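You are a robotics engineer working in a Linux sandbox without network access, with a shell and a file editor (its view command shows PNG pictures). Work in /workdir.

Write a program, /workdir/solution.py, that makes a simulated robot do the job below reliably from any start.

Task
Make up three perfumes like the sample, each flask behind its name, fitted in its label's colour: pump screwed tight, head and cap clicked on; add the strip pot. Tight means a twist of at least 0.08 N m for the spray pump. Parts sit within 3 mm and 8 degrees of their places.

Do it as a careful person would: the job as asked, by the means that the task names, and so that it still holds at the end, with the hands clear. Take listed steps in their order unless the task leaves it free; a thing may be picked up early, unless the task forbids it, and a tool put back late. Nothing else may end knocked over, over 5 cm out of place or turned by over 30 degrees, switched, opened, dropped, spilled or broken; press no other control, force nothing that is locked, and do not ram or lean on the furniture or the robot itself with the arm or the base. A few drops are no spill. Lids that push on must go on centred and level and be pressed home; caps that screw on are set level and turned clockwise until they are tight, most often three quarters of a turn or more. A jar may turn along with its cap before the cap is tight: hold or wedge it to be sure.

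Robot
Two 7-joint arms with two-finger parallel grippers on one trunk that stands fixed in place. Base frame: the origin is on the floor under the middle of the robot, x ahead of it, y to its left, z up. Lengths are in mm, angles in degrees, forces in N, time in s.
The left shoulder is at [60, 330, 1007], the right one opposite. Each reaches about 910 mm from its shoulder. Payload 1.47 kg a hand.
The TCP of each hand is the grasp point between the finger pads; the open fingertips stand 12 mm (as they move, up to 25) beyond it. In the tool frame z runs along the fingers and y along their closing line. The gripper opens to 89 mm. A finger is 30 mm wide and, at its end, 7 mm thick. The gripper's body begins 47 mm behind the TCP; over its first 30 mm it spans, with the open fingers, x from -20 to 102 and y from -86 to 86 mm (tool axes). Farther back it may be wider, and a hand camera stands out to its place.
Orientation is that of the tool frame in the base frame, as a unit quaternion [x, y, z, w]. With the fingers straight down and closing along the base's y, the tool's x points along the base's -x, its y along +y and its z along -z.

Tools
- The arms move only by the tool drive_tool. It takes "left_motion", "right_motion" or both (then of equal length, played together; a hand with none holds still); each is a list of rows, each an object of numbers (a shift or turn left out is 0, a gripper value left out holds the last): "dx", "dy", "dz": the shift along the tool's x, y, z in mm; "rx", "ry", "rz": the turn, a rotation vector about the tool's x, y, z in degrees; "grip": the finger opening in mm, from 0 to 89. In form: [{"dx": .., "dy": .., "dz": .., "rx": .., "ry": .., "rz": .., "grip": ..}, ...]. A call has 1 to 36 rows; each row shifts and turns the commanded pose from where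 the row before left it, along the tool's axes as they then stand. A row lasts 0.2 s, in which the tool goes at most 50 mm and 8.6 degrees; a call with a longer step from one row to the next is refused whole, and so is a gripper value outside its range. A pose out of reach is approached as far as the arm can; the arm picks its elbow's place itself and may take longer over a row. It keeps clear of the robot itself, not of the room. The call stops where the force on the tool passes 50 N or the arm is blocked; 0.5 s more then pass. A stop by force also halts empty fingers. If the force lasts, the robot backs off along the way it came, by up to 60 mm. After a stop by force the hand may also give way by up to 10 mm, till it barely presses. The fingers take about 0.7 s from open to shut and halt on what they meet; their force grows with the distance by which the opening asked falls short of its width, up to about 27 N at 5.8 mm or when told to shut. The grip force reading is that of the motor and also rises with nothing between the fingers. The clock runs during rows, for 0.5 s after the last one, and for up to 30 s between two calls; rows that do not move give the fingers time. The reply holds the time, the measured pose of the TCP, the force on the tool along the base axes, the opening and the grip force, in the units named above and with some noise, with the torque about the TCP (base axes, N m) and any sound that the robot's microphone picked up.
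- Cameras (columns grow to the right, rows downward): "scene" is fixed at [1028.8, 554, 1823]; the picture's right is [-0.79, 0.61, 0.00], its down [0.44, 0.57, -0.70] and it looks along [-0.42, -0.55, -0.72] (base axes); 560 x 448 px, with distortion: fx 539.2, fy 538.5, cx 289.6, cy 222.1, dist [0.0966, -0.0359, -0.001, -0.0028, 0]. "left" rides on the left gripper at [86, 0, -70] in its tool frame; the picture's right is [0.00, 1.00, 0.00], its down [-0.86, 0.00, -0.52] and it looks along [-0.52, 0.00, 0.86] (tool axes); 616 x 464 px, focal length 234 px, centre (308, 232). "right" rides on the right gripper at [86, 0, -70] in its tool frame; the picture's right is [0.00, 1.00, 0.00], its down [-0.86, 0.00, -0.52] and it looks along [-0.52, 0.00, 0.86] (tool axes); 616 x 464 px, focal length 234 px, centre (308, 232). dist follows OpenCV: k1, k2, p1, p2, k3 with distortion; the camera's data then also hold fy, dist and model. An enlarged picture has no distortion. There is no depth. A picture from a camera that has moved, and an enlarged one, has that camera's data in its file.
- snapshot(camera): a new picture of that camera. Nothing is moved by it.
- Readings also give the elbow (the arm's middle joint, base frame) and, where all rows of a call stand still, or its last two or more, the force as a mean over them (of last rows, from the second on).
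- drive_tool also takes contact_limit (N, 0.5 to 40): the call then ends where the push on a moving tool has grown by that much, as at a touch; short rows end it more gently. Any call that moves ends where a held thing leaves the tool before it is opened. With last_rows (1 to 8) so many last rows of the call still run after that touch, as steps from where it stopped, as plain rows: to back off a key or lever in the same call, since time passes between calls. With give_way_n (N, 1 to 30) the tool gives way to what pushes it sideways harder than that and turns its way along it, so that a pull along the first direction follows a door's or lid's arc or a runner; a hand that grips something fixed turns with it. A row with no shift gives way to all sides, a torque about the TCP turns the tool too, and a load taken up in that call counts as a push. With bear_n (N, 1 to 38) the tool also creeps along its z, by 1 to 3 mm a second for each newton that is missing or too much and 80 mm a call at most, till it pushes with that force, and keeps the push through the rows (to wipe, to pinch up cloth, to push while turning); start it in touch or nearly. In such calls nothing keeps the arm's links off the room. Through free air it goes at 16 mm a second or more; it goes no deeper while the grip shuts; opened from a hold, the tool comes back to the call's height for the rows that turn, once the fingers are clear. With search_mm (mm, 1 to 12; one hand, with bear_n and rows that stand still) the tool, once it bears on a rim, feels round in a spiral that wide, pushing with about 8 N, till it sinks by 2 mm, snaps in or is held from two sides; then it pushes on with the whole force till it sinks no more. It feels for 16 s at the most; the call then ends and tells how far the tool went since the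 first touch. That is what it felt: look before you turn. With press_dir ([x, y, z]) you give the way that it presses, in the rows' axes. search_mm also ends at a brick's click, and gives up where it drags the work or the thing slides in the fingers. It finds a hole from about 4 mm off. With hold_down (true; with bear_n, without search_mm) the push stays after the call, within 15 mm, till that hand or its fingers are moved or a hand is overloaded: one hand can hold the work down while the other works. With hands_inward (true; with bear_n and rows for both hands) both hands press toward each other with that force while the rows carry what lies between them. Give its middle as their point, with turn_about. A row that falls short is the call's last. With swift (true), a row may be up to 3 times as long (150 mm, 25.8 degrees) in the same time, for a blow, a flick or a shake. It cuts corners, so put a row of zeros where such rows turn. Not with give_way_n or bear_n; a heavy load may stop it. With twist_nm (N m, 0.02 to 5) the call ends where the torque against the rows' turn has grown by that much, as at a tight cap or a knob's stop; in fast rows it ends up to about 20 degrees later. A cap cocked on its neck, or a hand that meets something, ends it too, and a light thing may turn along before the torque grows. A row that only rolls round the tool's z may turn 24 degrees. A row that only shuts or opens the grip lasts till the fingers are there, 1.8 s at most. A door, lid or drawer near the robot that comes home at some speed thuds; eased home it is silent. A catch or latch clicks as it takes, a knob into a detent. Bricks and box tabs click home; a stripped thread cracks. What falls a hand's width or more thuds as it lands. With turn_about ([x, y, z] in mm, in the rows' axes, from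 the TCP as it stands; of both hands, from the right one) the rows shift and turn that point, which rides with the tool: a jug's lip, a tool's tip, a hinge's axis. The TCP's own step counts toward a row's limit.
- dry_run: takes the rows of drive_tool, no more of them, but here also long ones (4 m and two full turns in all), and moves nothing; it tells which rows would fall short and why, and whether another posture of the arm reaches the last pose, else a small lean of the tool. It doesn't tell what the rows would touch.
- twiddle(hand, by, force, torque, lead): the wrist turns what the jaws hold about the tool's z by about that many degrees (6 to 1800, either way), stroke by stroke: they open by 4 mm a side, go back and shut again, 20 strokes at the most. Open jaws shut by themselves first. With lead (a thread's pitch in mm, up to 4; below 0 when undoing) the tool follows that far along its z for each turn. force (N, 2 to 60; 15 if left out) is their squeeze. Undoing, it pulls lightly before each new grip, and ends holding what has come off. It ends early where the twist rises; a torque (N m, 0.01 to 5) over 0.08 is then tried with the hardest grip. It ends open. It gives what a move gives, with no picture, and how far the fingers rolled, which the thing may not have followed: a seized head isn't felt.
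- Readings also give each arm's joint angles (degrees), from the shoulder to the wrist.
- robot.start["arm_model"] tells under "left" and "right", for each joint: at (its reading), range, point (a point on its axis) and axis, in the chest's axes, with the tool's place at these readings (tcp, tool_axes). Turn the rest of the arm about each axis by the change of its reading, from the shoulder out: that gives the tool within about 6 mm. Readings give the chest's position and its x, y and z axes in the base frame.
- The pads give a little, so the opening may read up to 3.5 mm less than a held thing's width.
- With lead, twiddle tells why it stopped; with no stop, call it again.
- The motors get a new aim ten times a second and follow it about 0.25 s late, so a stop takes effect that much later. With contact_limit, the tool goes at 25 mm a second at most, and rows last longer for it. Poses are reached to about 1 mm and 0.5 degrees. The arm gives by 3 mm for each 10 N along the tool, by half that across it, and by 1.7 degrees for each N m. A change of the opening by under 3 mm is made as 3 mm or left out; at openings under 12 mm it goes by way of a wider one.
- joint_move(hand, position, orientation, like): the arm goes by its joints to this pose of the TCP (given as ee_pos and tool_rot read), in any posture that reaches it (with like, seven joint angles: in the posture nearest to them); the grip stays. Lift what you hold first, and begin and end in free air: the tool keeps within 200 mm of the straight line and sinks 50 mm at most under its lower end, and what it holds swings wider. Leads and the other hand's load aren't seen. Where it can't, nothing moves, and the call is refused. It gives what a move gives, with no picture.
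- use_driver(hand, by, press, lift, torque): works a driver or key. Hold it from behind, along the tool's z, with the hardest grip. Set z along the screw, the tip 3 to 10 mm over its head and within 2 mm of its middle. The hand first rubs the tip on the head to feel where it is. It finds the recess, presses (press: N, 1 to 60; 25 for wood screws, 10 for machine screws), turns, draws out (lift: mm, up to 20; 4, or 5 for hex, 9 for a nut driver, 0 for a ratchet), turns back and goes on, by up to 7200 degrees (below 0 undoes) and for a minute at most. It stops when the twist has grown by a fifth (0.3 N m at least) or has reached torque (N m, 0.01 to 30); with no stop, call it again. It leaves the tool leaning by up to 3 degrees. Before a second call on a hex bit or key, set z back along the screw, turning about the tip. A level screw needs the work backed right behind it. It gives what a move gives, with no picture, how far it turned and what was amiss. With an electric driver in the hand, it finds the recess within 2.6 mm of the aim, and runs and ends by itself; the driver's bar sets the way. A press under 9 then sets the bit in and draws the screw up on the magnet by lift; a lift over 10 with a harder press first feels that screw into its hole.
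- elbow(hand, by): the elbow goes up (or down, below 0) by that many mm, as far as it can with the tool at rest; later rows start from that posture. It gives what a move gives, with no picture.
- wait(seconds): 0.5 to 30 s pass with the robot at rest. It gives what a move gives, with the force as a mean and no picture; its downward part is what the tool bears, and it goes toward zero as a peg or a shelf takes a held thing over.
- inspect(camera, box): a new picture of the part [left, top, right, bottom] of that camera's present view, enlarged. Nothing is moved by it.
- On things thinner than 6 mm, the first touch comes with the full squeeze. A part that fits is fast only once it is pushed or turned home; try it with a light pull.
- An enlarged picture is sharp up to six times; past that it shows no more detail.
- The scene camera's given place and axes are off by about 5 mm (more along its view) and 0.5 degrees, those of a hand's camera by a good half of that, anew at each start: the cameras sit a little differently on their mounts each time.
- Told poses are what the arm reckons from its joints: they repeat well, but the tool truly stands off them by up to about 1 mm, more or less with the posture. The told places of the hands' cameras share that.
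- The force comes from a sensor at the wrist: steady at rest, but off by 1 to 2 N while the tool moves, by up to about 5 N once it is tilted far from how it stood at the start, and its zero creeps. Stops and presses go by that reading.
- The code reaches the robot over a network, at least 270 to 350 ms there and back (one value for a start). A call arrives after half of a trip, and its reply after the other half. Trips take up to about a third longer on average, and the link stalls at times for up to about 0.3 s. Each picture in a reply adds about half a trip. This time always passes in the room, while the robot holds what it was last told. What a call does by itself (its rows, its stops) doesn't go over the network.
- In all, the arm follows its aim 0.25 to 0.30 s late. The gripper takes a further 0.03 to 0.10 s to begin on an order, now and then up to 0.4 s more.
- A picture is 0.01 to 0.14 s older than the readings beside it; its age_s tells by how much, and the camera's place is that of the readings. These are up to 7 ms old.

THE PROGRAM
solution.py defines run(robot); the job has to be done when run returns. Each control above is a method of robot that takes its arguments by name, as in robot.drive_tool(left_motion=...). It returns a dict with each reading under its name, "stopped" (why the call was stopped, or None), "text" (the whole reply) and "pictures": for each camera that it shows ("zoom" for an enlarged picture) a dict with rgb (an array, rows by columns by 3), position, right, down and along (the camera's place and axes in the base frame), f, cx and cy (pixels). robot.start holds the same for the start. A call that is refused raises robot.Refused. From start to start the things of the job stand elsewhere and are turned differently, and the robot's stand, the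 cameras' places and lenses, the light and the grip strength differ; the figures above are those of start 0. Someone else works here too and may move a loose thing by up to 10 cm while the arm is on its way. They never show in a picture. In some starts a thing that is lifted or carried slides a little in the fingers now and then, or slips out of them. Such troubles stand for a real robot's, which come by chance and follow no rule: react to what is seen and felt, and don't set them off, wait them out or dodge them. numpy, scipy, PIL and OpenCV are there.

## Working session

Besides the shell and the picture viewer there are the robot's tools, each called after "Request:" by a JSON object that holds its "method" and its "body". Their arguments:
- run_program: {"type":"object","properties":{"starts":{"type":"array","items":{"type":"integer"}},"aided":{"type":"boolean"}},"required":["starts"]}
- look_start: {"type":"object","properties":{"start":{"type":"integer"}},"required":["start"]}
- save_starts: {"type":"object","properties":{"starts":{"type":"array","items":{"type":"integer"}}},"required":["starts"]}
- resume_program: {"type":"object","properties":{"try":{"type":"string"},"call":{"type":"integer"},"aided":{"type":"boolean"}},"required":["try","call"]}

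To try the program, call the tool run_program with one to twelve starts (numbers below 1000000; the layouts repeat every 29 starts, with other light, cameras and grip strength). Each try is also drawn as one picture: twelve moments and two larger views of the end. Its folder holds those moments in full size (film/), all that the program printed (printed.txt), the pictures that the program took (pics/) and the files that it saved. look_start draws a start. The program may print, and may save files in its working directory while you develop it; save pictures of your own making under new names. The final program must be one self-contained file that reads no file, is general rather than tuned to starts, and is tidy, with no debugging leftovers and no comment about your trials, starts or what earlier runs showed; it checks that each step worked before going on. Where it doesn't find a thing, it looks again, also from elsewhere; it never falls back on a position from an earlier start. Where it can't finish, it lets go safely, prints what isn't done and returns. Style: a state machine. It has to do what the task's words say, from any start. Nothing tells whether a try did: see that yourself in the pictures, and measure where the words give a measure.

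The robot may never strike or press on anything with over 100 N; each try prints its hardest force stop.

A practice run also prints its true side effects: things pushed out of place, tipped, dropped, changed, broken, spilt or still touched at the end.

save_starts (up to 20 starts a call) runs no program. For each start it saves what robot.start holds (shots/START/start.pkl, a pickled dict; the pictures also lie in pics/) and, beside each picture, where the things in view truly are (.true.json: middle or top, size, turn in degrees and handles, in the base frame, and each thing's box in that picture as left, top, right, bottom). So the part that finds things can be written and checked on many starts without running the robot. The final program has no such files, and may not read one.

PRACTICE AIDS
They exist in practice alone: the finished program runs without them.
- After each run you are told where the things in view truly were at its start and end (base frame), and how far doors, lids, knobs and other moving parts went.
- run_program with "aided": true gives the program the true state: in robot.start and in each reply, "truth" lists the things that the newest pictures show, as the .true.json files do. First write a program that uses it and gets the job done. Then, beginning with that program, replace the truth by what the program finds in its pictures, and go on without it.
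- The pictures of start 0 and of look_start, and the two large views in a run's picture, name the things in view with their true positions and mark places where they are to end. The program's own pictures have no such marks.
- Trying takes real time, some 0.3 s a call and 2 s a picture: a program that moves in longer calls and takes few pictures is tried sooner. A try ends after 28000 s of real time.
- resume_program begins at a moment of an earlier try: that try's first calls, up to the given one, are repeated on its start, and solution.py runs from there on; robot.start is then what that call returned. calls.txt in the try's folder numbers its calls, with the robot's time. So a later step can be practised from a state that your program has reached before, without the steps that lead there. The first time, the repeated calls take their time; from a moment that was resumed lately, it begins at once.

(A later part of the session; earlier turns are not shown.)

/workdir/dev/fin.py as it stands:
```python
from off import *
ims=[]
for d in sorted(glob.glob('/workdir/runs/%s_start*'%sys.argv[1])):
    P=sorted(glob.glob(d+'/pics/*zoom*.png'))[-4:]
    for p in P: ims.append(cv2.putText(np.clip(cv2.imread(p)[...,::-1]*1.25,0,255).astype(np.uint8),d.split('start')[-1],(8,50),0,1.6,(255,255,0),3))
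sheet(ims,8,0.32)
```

Request:
{"method": "run_program", "body": {"starts": [289,290,291,292,293,295,297,298,299,312,313,314]}}

```text
start 289: the program ran to its end; ended at 1495 s after 830 calls; force stops 0; side effects: none; picture: runs/056_start289/film.png
truly, at the start (base frame, mm): iris flask middle [616.0, 240.0, 799.0], turned -75.0 degrees; cedar flask middle [686.0, 240.0, 799.0], turned -110.0 degrees; rose flask middle [546.0, 240.0, 799.0], turned -82.0 degrees; strip pot middle [729.0, -361.0, 801.0], turned 13.0 degrees; spray pump middle [683.0, -140.0, 805.0], turned -90.0 degrees; spray head middle [537.0, -205.0, 774.0], turned -90.0 degrees; flask cap middle [697.0, 337.0, 782.0], turned 179.0 degrees; spray pump middle [547.0, -140.0, 805.0], turned -90.0 degrees; spray head middle [590.0, -214.0, 774.0], turned 111.0 degrees; flask cap middle [616.0, 318.0, 786.0], turned -90.0 degrees; spray pump middle [615.0, -140.0, 805.0], turned -90.0 degrees; spray head middle [637.0, -205.0, 774.0], turned -90.0 degrees; flask cap middle [546.0, 318.0, 786.0], turned -90.0 degrees; perfume stand middle [593.0, 50.0, 779.0], turned -90.0 degrees; craft board middle [615.0, 50.0, 787.0], turned -90.0 degrees; sample spray middle [703.0, 82.0, 818.0], turned -90.0 degrees
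truly, at the end (base frame, mm): iris flask middle [609.0, 142.0, 807.0], turned -90.0 degrees; cedar flask middle [609.0, 76.0, 807.0], turned 90.0 degrees; rose flask middle [608.0, 9.0, 807.0], turned -91.0 degrees; strip pot middle [608.0, -53.0, 817.0], turned 157.0 degrees; spray pump middle [609.0, 142.0, 819.0], turned -65.0 degrees; spray head middle [609.0, 142.0, 852.0], turned -106.0 degrees; flask cap middle [609.0, 142.0, 847.0], turned 176.0 degrees; spray pump middle [609.0, 76.0, 819.0], turned -126.0 degrees; flask cap middle [609.0, 76.0, 847.0], turned -119.0 degrees; spray pump middle [608.0, 9.0, 819.0], turned -91.0 degrees; flask cap middle [608.0, 9.0, 847.0], turned -78.0 degrees
truly, parts that move: palette lid turns from 0 (shut) to 115 (open) degrees: -0 at the start, -0 to -0 on the way, -0 at the end; right bench drawer slides from 0 (shut) to 280 (open) mm: 0 at the start, 0 to 0 on the way, 0 at the end; left bench drawer slides from 0 (shut) to 280 (open) mm: 0 at the start, 0 to 0 on the way, 0 at the end; face brush head turns from 0 (shut) to 360 (open) degrees: 0 at the start, 0 to 0 on the way, 0 at the end
carry: the left hand was stopped: stopped in row 5 (left hand): the held thing left the tool; the commanded pose is now the measured one
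set: the blue glass flask does not go to its place
pick: the gold cap is not where it was seen
done: three perfumes and the strip pot are on the stand

start 290: the program ran to its end; ended at 931 s after 487 calls; force stops 0; side effects: none; picture: runs/056_start290/film.png
truly, at the start (base frame, mm): iris flask middle [667.0, 51.0, 799.0], turned 59.0 degrees; cedar flask middle [736.0, 40.0, 799.0], turned -110.0 degrees; rose flask middle [590.0, 56.0, 799.0], turned 17.0 degrees; strip pot middle [675.0, -462.0, 809.0], turned -55.0 degrees; spray pump middle [733.0, -340.0, 805.0], turned -90.0 degrees; spray head middle [587.0, -405.0, 774.0], turned -90.0 degrees; flask cap middle [736.0, 118.0, 786.0], turned -90.0 degrees; spray pump middle [597.0, -340.0, 805.0], turned -90.0 degrees; spray head middle [640.0, -389.0, 774.0], turned -63.0 degrees; flask cap middle [666.0, 118.0, 786.0], turned -90.0 degrees; spray pump middle [665.0, -340.0, 805.0], turned -90.0 degrees; spray head middle [701.0, -387.0, 774.0], turned 16.0 degrees; flask cap middle [596.0, 118.0, 786.0], turned -90.0 degrees
truly, at the end (base frame, mm): iris flask middle [655.0, -58.0, 807.0], turned 90.0 degrees; cedar flask middle [655.0, -124.0, 807.0], turned -90.0 degrees; rose flask middle [654.0, -191.0, 807.0], turned -90.0 degrees; strip pot middle [655.0, -252.0, 817.0], turned 93.0 degrees; spray pump middle [655.0, -58.0, 819.0], turned -134.0 degrees; spray head middle [655.0, -58.0, 852.0], turned -99.0 degrees; flask cap middle [655.0, -58.0, 847.0], turned -165.0 degrees; spray pump middle [655.0, -124.0, 819.0], turned -105.0 degrees; flask cap middle [655.0, -124.0, 847.0], turned -166.0 degrees; spray pump middle [654.0, -191.0, 819.0], turned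 -136.0 degrees; flask cap middle [654.0, -191.0, 847.0], turned -105.0 degrees
truly, parts that move: palette lid turns from 0 (shut) to 115 (open) degrees: -0 at the start, -0 to -0 on the way, -0 at the end; right bench drawer slides from 0 (shut) to 280 (open) mm: 0 at the start, 0 to 0 on the way, 0 at the end; left bench drawer slides from 0 (shut) to 280 (open) mm: 0 at the start, 0 to 0 on the way, 0 at the end
done: three perfumes and the strip pot are on the stand

start 291: the program ran to its end; ended at 1673 s after 901 calls; force stops 0; side effects: none; picture: runs/056_start291/film.png
truly, at the start (base frame, mm): iris flask middle [648.0, 195.0, 799.0], turned 26.0 degrees; cedar flask middle [736.0, 190.0, 799.0], turned -110.0 degrees; rose flask middle [596.0, 190.0, 799.0], turned -82.0 degrees; strip pot middle [650.0, -304.0, 809.0], turned -115.0 degrees; spray pump middle [733.0, -190.0, 805.0], turned -90.0 degrees; spray head middle [587.0, -255.0, 774.0], turned -90.0 degrees; flask cap middle [736.0, 268.0, 786.0], turned -90.0 degrees; spray pump middle [611.0, -163.0, 779.0], turned 46.0 degrees; spray head middle [653.0, -241.0, 774.0], turned 77.0 degrees; flask cap middle [666.0, 268.0, 786.0], turned -90.0 degrees; spray pump middle [665.0, -190.0, 805.0], turned -90.0 degrees; spray head middle [687.0, -255.0, 774.0], turned -90.0 degrees; flask cap middle [605.0, 256.0, 782.0], turned 95.0 degrees; perfume stand middle [642.0, 0.0, 779.0], turned -90.0 degrees
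truly, at the end (base frame, mm): iris flask middle [654.0, 91.0, 807.0], turned 90.0 degrees; cedar flask middle [655.0, 25.0, 807.0], turned -90.0 degrees; rose flask middle [654.0, -40.0, 807.0], turned -90.0 degrees; strip pot middle [654.0, -103.0, 817.0], turned -83.0 degrees; spray pump middle [654.0, 91.0, 819.0], turned -135.0 degrees; spray head middle [654.0, 91.0, 852.0], turned -145.0 degrees; flask cap middle [654.0, 91.0, 847.0], turned 165.0 degrees; spray pump middle [655.0, 25.0, 819.0], turned 135.0 degrees; flask cap middle [655.0, 25.0, 847.0], turned -105.0 degrees; spray pump middle [654.0, -40.0, 819.0], turned -70.0 degrees; flask cap middle [654.0, -40.0, 847.0], turned -164.0 degrees
truly, parts that move: palette lid turns from 0 (shut) to 115 (open) degrees: -0 at the start, -0 to -0 on the way, -0 at the end; right bench drawer slides from 0 (shut) to 280 (open) mm: 0 at the start, 0 to 0 on the way, 0 at the end; face brush head turns from 0 (shut) to 360 (open) degrees: 0 at the start, 0 to 0 on the way, 0 at the end; left bench drawer slides from 0 (shut) to 280 (open) mm: 0 at the start, 0 to 0 on the way, 0 at the end
look: the black pump is not where it was seen
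look: the black pump is not where it was seen
look: the black pump is not where it was seen
look: the black pump is not where it was seen
look: the black pump is not where it was seen
look: the black pump is not where it was seen
look: the black pump is not where it was seen
look: the black pump is not where it was seen
look: the black pump is not where it was seen
done: three perfumes and the strip pot are on the stand

start 292: the program ran to its end; ended at 1144 s after 625 calls; force stops 0; side effects: none; picture: runs/056_start292/film.png
truly, at the start (base frame, mm): iris flask middle [715.0, 90.0, 799.0], turned -75.0 degrees; cedar flask middle [799.0, 93.0, 799.0], turned -9.0 degrees; rose flask middle [645.0, 90.0, 799.0], turned -82.0 degrees; strip pot middle [633.0, -393.0, 809.0], turned 82.0 degrees; spray pump middle [784.0, -290.0, 805.0], turned -90.0 degrees; spray head middle [638.0, -355.0, 774.0], turned -90.0 degrees; flask cap middle [785.0, 168.0, 786.0], turned -90.0 degrees; spray pump middle [648.0, -290.0, 805.0], turned -90.0 degrees; spray head middle [688.0, -355.0, 774.0], turned -90.0 degrees; flask cap middle [734.0, 171.0, 782.0], turned -144.0 degrees; spray pump middle [716.0, -290.0, 805.0], turned -90.0 degrees; spray head middle [738.0, -355.0, 774.0], turned -90.0 degrees; flask cap middle [641.0, 151.0, 782.0], turned 174.0 degrees; perfume stand middle [693.0, -100.0, 779.0], turned -90.0 degrees
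truly, at the end (base frame, mm): iris flask middle [706.0, -8.0, 807.0], turned -90.0 degrees; cedar flask middle [705.0, -74.0, 807.0], turned -90.0 degrees; rose flask middle [705.0, -140.0, 807.0], turned -90.0 degrees; strip pot middle [704.0, -203.0, 817.0], turned 142.0 degrees; spray pump middle [706.0, -8.0, 819.0], turned -89.0 degrees; spray head middle [706.0, -8.0, 852.0], turned -136.0 degrees; flask cap middle [706.0, -8.0, 847.0], turned -149.0 degrees; spray pump middle [705.0, -74.0, 819.0], turned -121.0 degrees; flask cap middle [705.0, -74.0, 847.0], turned -154.0 degrees; spray pump middle [705.0, -140.0, 819.0], turned -43.0 degrees; flask cap middle [705.0, -140.0, 847.0], turned 108.0 degrees
truly, parts that move: palette lid turns from 0 (shut) to 115 (open) degrees: -0 at the start, -0 to -0 on the way, -0 at the end; right bench drawer slides from 0 (shut) to 280 (open) mm: 0 at the start, 0 to 0 on the way, 0 at the end; left bench drawer slides from 0 (shut) to 280 (open) mm: 0 at the start, 0 to 0 on the way, 0 at the end
done: three perfumes and the strip pot are on the stand

start 293: the program ran to its end; ended at 1043 s after 564 calls; force stops 0; side effects: none; picture: runs/056_start293/film.png
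truly, at the start (base frame, mm): iris flask middle [666.0, 190.0, 799.0], turned -75.0 degrees; cedar flask middle [720.0, 209.0, 799.0], turned 30.0 degrees; rose flask middle [596.0, 190.0, 799.0], turned -82.0 degrees; strip pot middle [674.0, -367.0, 801.0], turned 82.0 degrees; spray pump middle [733.0, -190.0, 805.0], turned -90.0 degrees; spray head middle [580.0, -240.0, 774.0], turned 156.0 degrees; flask cap middle [736.0, 268.0, 786.0], turned -90.0 degrees; spray pump middle [597.0, -190.0, 805.0], turned -90.0 degrees; spray head middle [640.0, -240.0, 774.0], turned -26.0 degrees; flask cap middle [662.0, 287.0, 782.0], turned 9.0 degrees; spray pump middle [665.0, -190.0, 805.0], turned -90.0 degrees; spray head middle [687.0, -255.0, 774.0], turned -90.0 degrees; flask cap middle [582.0, 279.0, 782.0], turned -157.0 degrees; perfume stand middle [642.0, 0.0, 779.0], turned -90.0 degrees; craft board middle [665.0, 0.0, 787.0], turned -90.0 degrees
truly, at the end (base frame, mm): iris flask middle [655.0, 91.0, 807.0], turned -90.0 degrees; cedar flask middle [655.0, 26.0, 807.0], turned -90.0 degrees; rose flask middle [655.0, -40.0, 807.0], turned -90.0 degrees; strip pot middle [654.0, -102.0, 817.0], turned -148.0 degrees; spray pump middle [655.0, 91.0, 819.0], turned -168.0 degrees; spray head middle [655.0, 91.0, 852.0], turned -102.0 degrees; flask cap middle [655.0, 91.0, 847.0], turned 164.0 degrees; spray pump middle [655.0, 26.0, 819.0], turned -12.0 degrees; flask cap middle [655.0, 26.0, 847.0], turned 103.0 degrees; spray pump middle [655.0, -40.0, 819.0], turned -73.0 degrees; flask cap middle [655.0, -40.0, 847.0], turned 138.0 degrees
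truly, parts that move: palette lid turns from 0 (shut) to 115 (open) degrees: -0 at the start, -0 to -0 on the way, -0 at the end; right bench drawer slides from 0 (shut) to 280 (open) mm: 0 at the start, 0 to 0 on the way, 0 at the end; left bench drawer slides from 0 (shut) to 280 (open) mm: 0 at the start, 0 to 0 on the way, 0 at the end
done: three perfumes and the strip pot are on the stand

start 295: the program ran to its end; ended at 1089 s after 578 calls; force stops 0; side effects: none; picture: runs/056_start295/film.png
truly, at the start (base frame, mm): iris flask middle [597.0, 178.0, 799.0], turned 142.0 degrees; cedar flask middle [702.0, 171.0, 799.0], turned 103.0 degrees; rose flask middle [546.0, 190.0, 799.0], turned -82.0 degrees; strip pot middle [533.0, -298.0, 809.0], turned 101.0 degrees; spray pump middle [683.0, -190.0, 805.0], turned -90.0 degrees; spray head middle [571.0, -265.0, 774.0], turned 73.0 degrees; flask cap middle [686.0, 268.0, 786.0], turned -90.0 degrees; spray pump middle [547.0, -190.0, 805.0], turned -90.0 degrees; spray head middle [606.0, -268.0, 774.0], turned -105.0 degrees; flask cap middle [616.0, 268.0, 786.0], turned -90.0 degrees; spray pump middle [615.0, -190.0, 805.0], turned -90.0 degrees; spray head middle [637.0, -255.0, 774.0], turned -90.0 degrees; flask cap middle [546.0, 268.0, 786.0], turned -90.0 degrees; perfume stand middle [592.0, 0.0, 779.0], turned -90.0 degrees
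truly, at the end (base frame, mm): iris flask middle [606.0, 91.0, 807.0], turned 90.0 degrees; cedar flask middle [605.0, 26.0, 807.0], turned 90.0 degrees; rose flask middle [606.0, -40.0, 807.0], turned -90.0 degrees; strip pot middle [605.0, -103.0, 817.0], turned -167.0 degrees; spray pump middle [606.0, 91.0, 819.0], turned -102.0 degrees; spray head middle [606.0, 91.0, 852.0], turned 1.0 degrees; flask cap middle [606.0, 91.0, 847.0], turned 119.0 degrees; spray pump middle [605.0, 26.0, 819.0], turned -37.0 degrees; spray head middle [605.0, 26.0, 853.0], turned -153.0 degrees; flask cap middle [605.0, 26.0, 847.0], turned -113.0 degrees; spray pump middle [606.0, -40.0, 819.0], turned -59.0 degrees; flask cap middle [606.0, -40.0, 847.0], turned -49.0 degrees
truly, parts that move: palette lid turns from 0 (shut) to 115 (open) degrees: -0 at the start, -0 to -0 on the way, -0 at the end; right bench drawer slides from 0 (shut) to 280 (open) mm: 0 at the start, 0 to 0 on the way, 0 at the end; face brush head turns from 0 (shut) to 360 (open) degrees: 0 at the start, 0 to 0 on the way, 0 at the end; left bench drawer slides from 0 (shut) to 280 (open) mm: 0 at the start, 0 to 0 on the way, 0 at the end
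carry: the left hand was stopped: stopped in row 4 (left hand): the held thing left the tool; the commanded pose is now the measured one
done: three perfumes and the strip pot are on the stand

start 297: the program ran to its end; ended at 1041 s after 547 calls; force stops 0; side effects: none; picture: runs/056_start297/film.png
truly, at the start (base frame, mm): iris flask middle [666.0, 140.0, 799.0], turned -75.0 degrees; cedar flask middle [736.0, 140.0, 799.0], turned -110.0 degrees; rose flask middle [596.0, 140.0, 799.0], turned -82.0 degrees; strip pot middle [776.0, -410.0, 801.0], turned 166.0 degrees; spray pump middle [733.0, -240.0, 805.0], turned -90.0 degrees; spray head middle [601.0, -288.0, 774.0], turned 63.0 degrees; flask cap middle [736.0, 218.0, 786.0], turned -90.0 degrees; spray pump middle [597.0, -240.0, 805.0], turned -90.0 degrees; spray head middle [637.0, -305.0, 774.0], turned -90.0 degrees; flask cap middle [657.0, 233.0, 782.0], turned -97.0 degrees; spray pump middle [665.0, -240.0, 805.0], turned -90.0 degrees; spray head middle [687.0, -305.0, 774.0], turned -90.0 degrees; flask cap middle [596.0, 218.0, 786.0], turned -90.0 degrees
truly, at the end (base frame, mm): iris flask middle [656.0, 41.0, 807.0], turned -90.0 degrees; cedar flask middle [655.0, -25.0, 807.0], turned -90.0 degrees; rose flask middle [655.0, -91.0, 807.0], turned -90.0 degrees; strip pot middle [655.0, -152.0, 817.0], turned -44.0 degrees; spray pump middle [656.0, 41.0, 819.0], turned -107.0 degrees; flask cap middle [656.0, 41.0, 847.0], turned 165.0 degrees; spray pump middle [655.0, -25.0, 819.0], turned -152.0 degrees; flask cap middle [655.0, -25.0, 847.0], turned 101.0 degrees; spray pump middle [655.0, -91.0, 819.0], turned -10.0 degrees; flask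 cap middle [655.0, -91.0, 847.0], turned -79.0 degrees
truly, parts that move: palette lid turns from 0 (shut) to 115 (open) degrees: -0 at the start, -0 to -0 on the way, -0 at the end; right bench drawer slides from 0 (shut) to 280 (open) mm: 0 at the start, 0 to 0 on the way, 0 at the end; left bench drawer slides from 0 (shut) to 280 (open) mm: 0 at the start, 0 to 0 on the way, 0 at the end
done: three perfumes and the strip pot are on the stand

start 298: the program ran to its end; ended at 1021 s after 577 calls; force stops 0; side effects: none; picture: runs/056_start298/film.png
truly, at the start (base frame, mm): iris flask middle [666.0, 190.0, 799.0], turned -75.0 degrees; cedar flask middle [745.0, 194.0, 799.0], turned 107.0 degrees; rose flask middle [615.0, 206.0, 799.0], turned 78.0 degrees; strip pot middle [763.0, -363.0, 775.0], turned 4.0 degrees; spray pump middle [733.0, -190.0, 805.0], turned -90.0 degrees; spray head middle [587.0, -255.0, 774.0], turned -90.0 degrees; flask cap middle [736.0, 268.0, 786.0], turned -90.0 degrees; spray pump middle [597.0, -190.0, 805.0], turned -90.0 degrees; spray head middle [637.0, -255.0, 774.0], turned -90.0 degrees; flask cap middle [666.0, 268.0, 786.0], turned -90.0 degrees; spray pump middle [665.0, -190.0, 805.0], turned -90.0 degrees; spray head middle [685.0, -242.0, 774.0], turned -116.0 degrees; flask cap middle [603.0, 283.0, 783.0], turned 97.0 degrees; perfume stand middle [643.0, 0.0, 779.0], turned -90.0 degrees; craft board middle [665.0, 0.0, 787.0], turned -90.0 degrees; sample spray middle [753.0, 32.0, 818.0], turned -90.0 degrees
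truly, at the end (base frame, mm): iris flask middle [655.0, 93.0, 807.0], turned -90.0 degrees; cedar flask middle [655.0, 26.0, 807.0], turned 90.0 degrees; rose flask middle [654.0, -39.0, 807.0], turned 90.0 degrees; strip pot middle [654.0, -101.0, 817.0], turned 172.0 degrees; flask cap middle [655.0, 93.0, 847.0], turned -93.0 degrees; flask cap middle [655.0, 26.0, 847.0], turned -160.0 degrees; flask cap middle [654.0, -39.0, 847.0], turned -100.0 degrees
truly, parts that move: palette lid turns from 0 (shut) to 115 (open) degrees: -0 at the start, -0 to -0 on the way, -0 at the end; right bench drawer slides from 0 (shut) to 280 (open) mm: 0 at the start, 0 to 0 on the way, 0 at the end; left bench drawer slides from 0 (shut) to 280 (open) mm: 0 at the start, 0 to 0 on the way, 0 at the end
pick: the red cap is not where it was seen
done: three perfumes and the strip pot are on the stand

start 299: the program ran to its end; ended at 1106 s after 613 calls; force stops 0; side effects: none; picture: runs/056_start299/film.png
truly, at the start (base frame, mm): iris flask middle [634.0, 90.0, 799.0], turned 90.0 degrees; cedar flask middle [686.0, 90.0, 799.0], turned -110.0 degrees; rose flask middle [539.0, 105.0, 799.0], turned -110.0 degrees; strip pot middle [547.0, -418.0, 809.0], turned 27.0 degrees; spray pump middle [683.0, -290.0, 805.0], turned -90.0 degrees; spray head middle [551.0, -364.0, 774.0], turned -36.0 degrees; flask cap middle [676.0, 183.0, 782.0], turned -131.0 degrees; spray pump middle [547.0, -290.0, 805.0], turned -90.0 degrees; spray head middle [587.0, -355.0, 774.0], turned -90.0 degrees; flask cap middle [616.0, 168.0, 786.0], turned -90.0 degrees; spray pump middle [615.0, -290.0, 805.0], turned -90.0 degrees; spray head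 middle [637.0, -355.0, 774.0], turned -90.0 degrees; flask cap middle [546.0, 168.0, 786.0], turned -90.0 degrees; perfume stand middle [592.0, -100.0, 779.0], turned -90.0 degrees; craft board middle [615.0, -100.0, 787.0], turned -90.0 degrees; sample spray middle [702.0, -68.0, 818.0], turned -90.0 degrees
truly, at the end (base frame, mm): iris flask middle [605.0, -7.0, 807.0], turned 90.0 degrees; cedar flask middle [605.0, -74.0, 807.0], turned -90.0 degrees; rose flask middle [605.0, -140.0, 807.0], turned -90.0 degrees; strip pot middle [604.0, -201.0, 817.0], turned 161.0 degrees; spray pump middle [605.0, -7.0, 819.0], turned -102.0 degrees; flask cap middle [605.0, -7.0, 847.0], turned 72.0 degrees; spray pump middle [605.0, -74.0, 819.0], turned -17.0 degrees; flask cap middle [605.0, -74.0, 847.0], turned -117.0 degrees; spray pump middle [605.0, -140.0, 819.0], turned -173.0 degrees; flask cap middle [605.0, -140.0, 847.0], turned -76.0 degrees
truly, parts that move: palette lid turns from 0 (shut) to 115 (open) degrees: -0 at the start, -0 to -0 on the way, -0 at the end; right bench drawer slides from 0 (shut) to 280 (open) mm: 0 at the start, 0 to 0 on the way, 0 at the end; left bench drawer slides from 0 (shut) to 280 (open) mm: 0 at the start, 0 to 0 on the way, 0 at the end
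pick: the black cap is not where it was seen
pick: the black cap is not where it was seen
done: three perfumes and the strip pot are on the stand

start 312: the program ran to its end; ended at 1402 s after 915 calls; force stops 0; side effects: none; picture: runs/056_start312/film.png
truly, at the start (base frame, mm): iris flask middle [716.0, 140.0, 799.0], turned -75.0 degrees; cedar flask middle [767.0, 136.0, 799.0], turned 74.0 degrees; rose flask middle [633.0, 134.0, 799.0], turned 6.0 degrees; strip pot middle [734.0, -425.0, 775.0], turned 2.0 degrees; spray pump middle [783.0, -240.0, 805.0], turned -90.0 degrees; spray head middle [637.0, -305.0, 774.0], turned -90.0 degrees; flask cap middle [774.0, 232.0, 782.0], turned 116.0 degrees; spray pump middle [647.0, -240.0, 805.0], turned -90.0 degrees; spray head middle [687.0, -305.0, 774.0], turned -90.0 degrees; flask cap middle [698.0, 235.0, 782.0], turned 158.0 degrees; spray pump middle [715.0, -240.0, 805.0], turned -90.0 degrees; spray head middle [737.0, -285.0, 774.0], turned 41.0 degrees; flask cap middle [646.0, 218.0, 786.0], turned -90.0 degrees
truly, at the end (base frame, mm): iris flask middle [706.0, 41.0, 807.0], turned -90.0 degrees; cedar flask middle [706.0, -25.0, 807.0], turned 90.0 degrees; rose flask middle [705.0, -90.0, 807.0], turned 90.0 degrees; strip pot middle [649.0, -309.0, 783.0], turned 0.0 degrees; spray pump middle [706.0, 41.0, 819.0], turned -89.0 degrees; spray head middle [706.0, 41.0, 852.0], turned -115.0 degrees; flask cap middle [706.0, 41.0, 847.0], turned 100.0 degrees; spray pump middle [706.0, -25.0, 819.0], turned -49.0 degrees; flask cap middle [706.0, -25.0, 847.0], turned 79.0 degrees; spray pump middle [705.0, -90.0, 819.0], turned 23.0 degrees; flask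 cap middle [705.0, -90.0, 847.0], turned -47.0 degrees
truly, parts that move: palette lid turns from 0 (shut) to 115 (open) degrees: -0 at the start, -0 to -0 on the way, -0 at the end; right bench drawer slides from 0 (shut) to 280 (open) mm: 0 at the start, 0 to 0 on the way, 0 at the end; left bench drawer slides from 0 (shut) to 280 (open) mm: 0 at the start, 0 to 0 on the way, 0 at the end
plan: there is no way to take the strip pot now
plan: there is no way to take the strip pot now
plan: there is no way to take the strip pot now
plan: there is no way to take the strip pot now
plan: there is no way to take the strip pot now
plan: there is no way to take the strip pot now
plan: there is no way to take the strip pot now
plan: there is no way to take the strip pot now
plan: there is no way to take the strip pot now
plan: there is no way to take the strip pot now
plan: there is no way to take the strip pot now
plan: there is no way to take the strip pot now
plan: there is no way to take the strip pot now
not done: strip pot

start 313: the program ran to its end; ended at 1128 s after 584 calls; force stops 0; side effects: none; picture: runs/056_start313/film.png
truly, at the start (base frame, mm): iris flask middle [616.0, 90.0, 799.0], turned -75.0 degrees; cedar flask middle [672.0, 110.0, 799.0], turned -12.0 degrees; rose flask middle [552.0, 110.0, 799.0], turned -123.0 degrees; strip pot middle [652.0, -469.0, 775.0], turned 2.0 degrees; spray pump middle [702.0, -260.0, 778.0], turned 79.0 degrees; spray head middle [537.0, -355.0, 774.0], turned -90.0 degrees; flask cap middle [686.0, 168.0, 786.0], turned -90.0 degrees; spray pump middle [547.0, -290.0, 805.0], turned -90.0 degrees; spray head middle [587.0, -355.0, 774.0], turned -90.0 degrees; flask cap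 middle [626.0, 165.0, 782.0], turned 167.0 degrees; spray pump middle [615.0, -290.0, 805.0], turned -90.0 degrees; spray head middle [637.0, -355.0, 774.0], turned -90.0 degrees; flask cap middle [546.0, 168.0, 786.0], turned -90.0 degrees; perfume stand middle [592.0, -100.0, 779.0], turned -90.0 degrees; craft board middle [615.0, -100.0, 787.0], turned -90.0 degrees; sample spray middle [702.0, -68.0, 818.0], turned -90.0 degrees
truly, at the end (base frame, mm): iris flask middle [605.0, -8.0, 807.0], turned -90.0 degrees; cedar flask middle [605.0, -74.0, 807.0], turned 90.0 degrees; rose flask middle [605.0, -140.0, 807.0], turned -90.0 degrees; strip pot middle [604.0, -202.0, 817.0], turned -171.0 degrees; spray pump middle [605.0, -8.0, 819.0], turned 90.0 degrees; spray head middle [605.0, -8.0, 852.0], turned -149.0 degrees; flask cap middle [605.0, -8.0, 847.0], turned -154.0 degrees; spray pump middle [605.0, -74.0, 819.0], turned -93.0 degrees; flask cap middle [605.0, -74.0, 847.0], turned 66.0 degrees; spray pump middle [605.0, -140.0, 819.0], turned -177.0 degrees; flask cap middle [605.0, -140.0, 847.0], turned -121.0 degrees
truly, parts that move: palette lid turns from 0 (shut) to 115 (open) degrees: -0 at the start, -0 to -0 on the way, -0 at the end; right bench drawer slides from 0 (shut) to 280 (open) mm: 0 at the start, 0 to 0 on the way, 0 at the end; left bench drawer slides from 0 (shut) to 280 (open) mm: 0 at the start, 0 to 0 on the way, 0 at the end
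pick: the gold cap is not where it was seen
done: three perfumes and the strip pot are on the stand

start 314: the program ran to its end; ended at 983 s after 540 calls; force stops 0; side effects: none; picture: runs/056_start314/film.png
truly, at the start (base frame, mm): iris flask middle [651.0, 186.0, 799.0], turned -115.0 degrees; cedar flask middle [736.0, 190.0, 799.0], turned -110.0 degrees; rose flask middle [596.0, 190.0, 799.0], turned -82.0 degrees; strip pot middle [566.0, -315.0, 809.0], turned 176.0 degrees; spray pump middle [733.0, -190.0, 805.0], turned -90.0 degrees; spray head middle [587.0, -255.0, 774.0], turned -90.0 degrees; flask cap middle [723.0, 284.0, 782.0], turned -174.0 degrees; spray pump middle [597.0, -190.0, 805.0], turned -90.0 degrees; spray head middle [637.0, -255.0, 774.0], turned -90.0 degrees; flask cap middle [666.0, 268.0, 786.0], turned -90.0 degrees; spray pump middle [665.0, -190.0, 805.0], turned -90.0 degrees; spray head middle [691.0, -242.0, 774.0], turned 141.0 degrees; flask cap middle [612.0, 280.0, 782.0], turned -6.0 degrees
truly, at the end (base frame, mm): iris flask middle [655.0, 91.0, 807.0], turned -90.0 degrees; cedar flask middle [656.0, 25.0, 807.0], turned -90.0 degrees; rose flask middle [655.0, -40.0, 807.0], turned -90.0 degrees; strip pot middle [655.0, -103.0, 817.0], turned -154.0 degrees; spray pump middle [655.0, 91.0, 819.0], turned -122.0 degrees; spray head middle [655.0, 91.0, 852.0], turned -9.0 degrees; flask cap middle [655.0, 91.0, 847.0], turned 88.0 degrees; spray pump middle [656.0, 25.0, 819.0], turned -60.0 degrees; flask cap middle [656.0, 25.0, 847.0], turned -154.0 degrees; spray pump middle [655.0, -40.0, 819.0], turned -43.0 degrees; flask cap middle [655.0, -40.0, 847.0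], turned -134.0 degrees
truly, parts that move: palette lid turns from 0 (shut) to 115 (open) degrees: -0 at the start, -0 to -0 on the way, -0 at the end; right bench drawer slides from 0 (shut) to 280 (open) mm: 0 at the start, 0 to 0 on the way, 0 at the end; left bench drawer slides from 0 (shut) to 280 (open) mm: 0 at the start, 0 to 0 on the way, 0 at the end
done: three perfumes and the strip pot are on the stand
```

```bash
cd /workdir; ls; ls dev; wc -l dev/p*.py solution.py; cmp solution.py dev/final_v53.txt && echo same
```

```text
__pycache__
dev
lg.py
lg2.py
mont.py
pics
runs
shots
solution.py
start0
tr.py
tr2.py
v
a1.py
a2.py
a3.py
a4.py
aside.py
build.sh
cal.pkl
cl.py
clr.py
dbg.py
drop.py
drop2.py
drop3.py
e1.py
e2.py
e3.py
e4.py
e5.py
e6.py
e7.py
e8.py
e9.py
fin.py
final.sh
final_v43.txt
final_v44.txt
final_v51.txt
final_v53.txt
ih.py
lib0.py
light.pkl
lv.py
mc.py
neck.py
no.py
off.py
p0_base.py
p1_arm.py
p2_view.py
p3_stand.py
p4_things.py
p5_site.py
p6_plan.py
p7_job.py
peek.py
peek2.py
peek3.py
potdrop.py
pr.py
sol_v2_dbg.txt
st.py
sta.py
swivel.py
t1.py
t10.py
t11.py
t12.py
t13.py
t14.py
t15.py
t16.py
t17.py
t18.py
t19.py
t2.py
t20.py
t21.py
t22.py
t23.py
t24.py
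t25.py
t26.py
t27.py
t28.py
t29.py
t3.py
t30.py
t31.py
t32.py
t33.py
t34.py
t35.py
t36.py
t37.py
t38.py
t39.py
t4.py
t40.py
t41.py
t42.py
t43.py
t44.py
t45.py
t46.py
t47.py
t48.py
t49.py
t5.py
t50.py
t51.py
t52.py
t53.py
t54.py
t55.py
t56.py
t57.py
t58.py
t59.py
t6.py
t60.py
t61.py
t62.py
t63.py
t64.py
t65.py
t66.py
t67.py
t7.py
t8.py
t9.py
tilt.py
unused.py
v3
v41
v43
v45
v46
v47
v48
v49
v50
v51
v52
v53
vis0.py
   109 dev/p0_base.py
   258 dev/p1_arm.py
   137 dev/p2_view.py
   167 dev/p3_stand.py
   204 dev/p4_things.py
   150 dev/p5_site.py
   277 dev/p6_plan.py
   657 dev/p7_job.py
    13 dev/peek.py
    15 dev/peek2.py
     4 dev/peek3.py
    17 dev/potdrop.py
    13 dev/pr.py
  1936 solution.py
  3957 total
same
```

```bash
cd /workdir/dev; python3 fin.py 056; ls /workdir/tries 2>/dev/null | tail -15; ls /workdir | head -50
```

```text
__pycache__
dev
lg.py
lg2.py
mont.py
pics
runs
shots
solution.py
start0
tr.py
tr2.py
v
```

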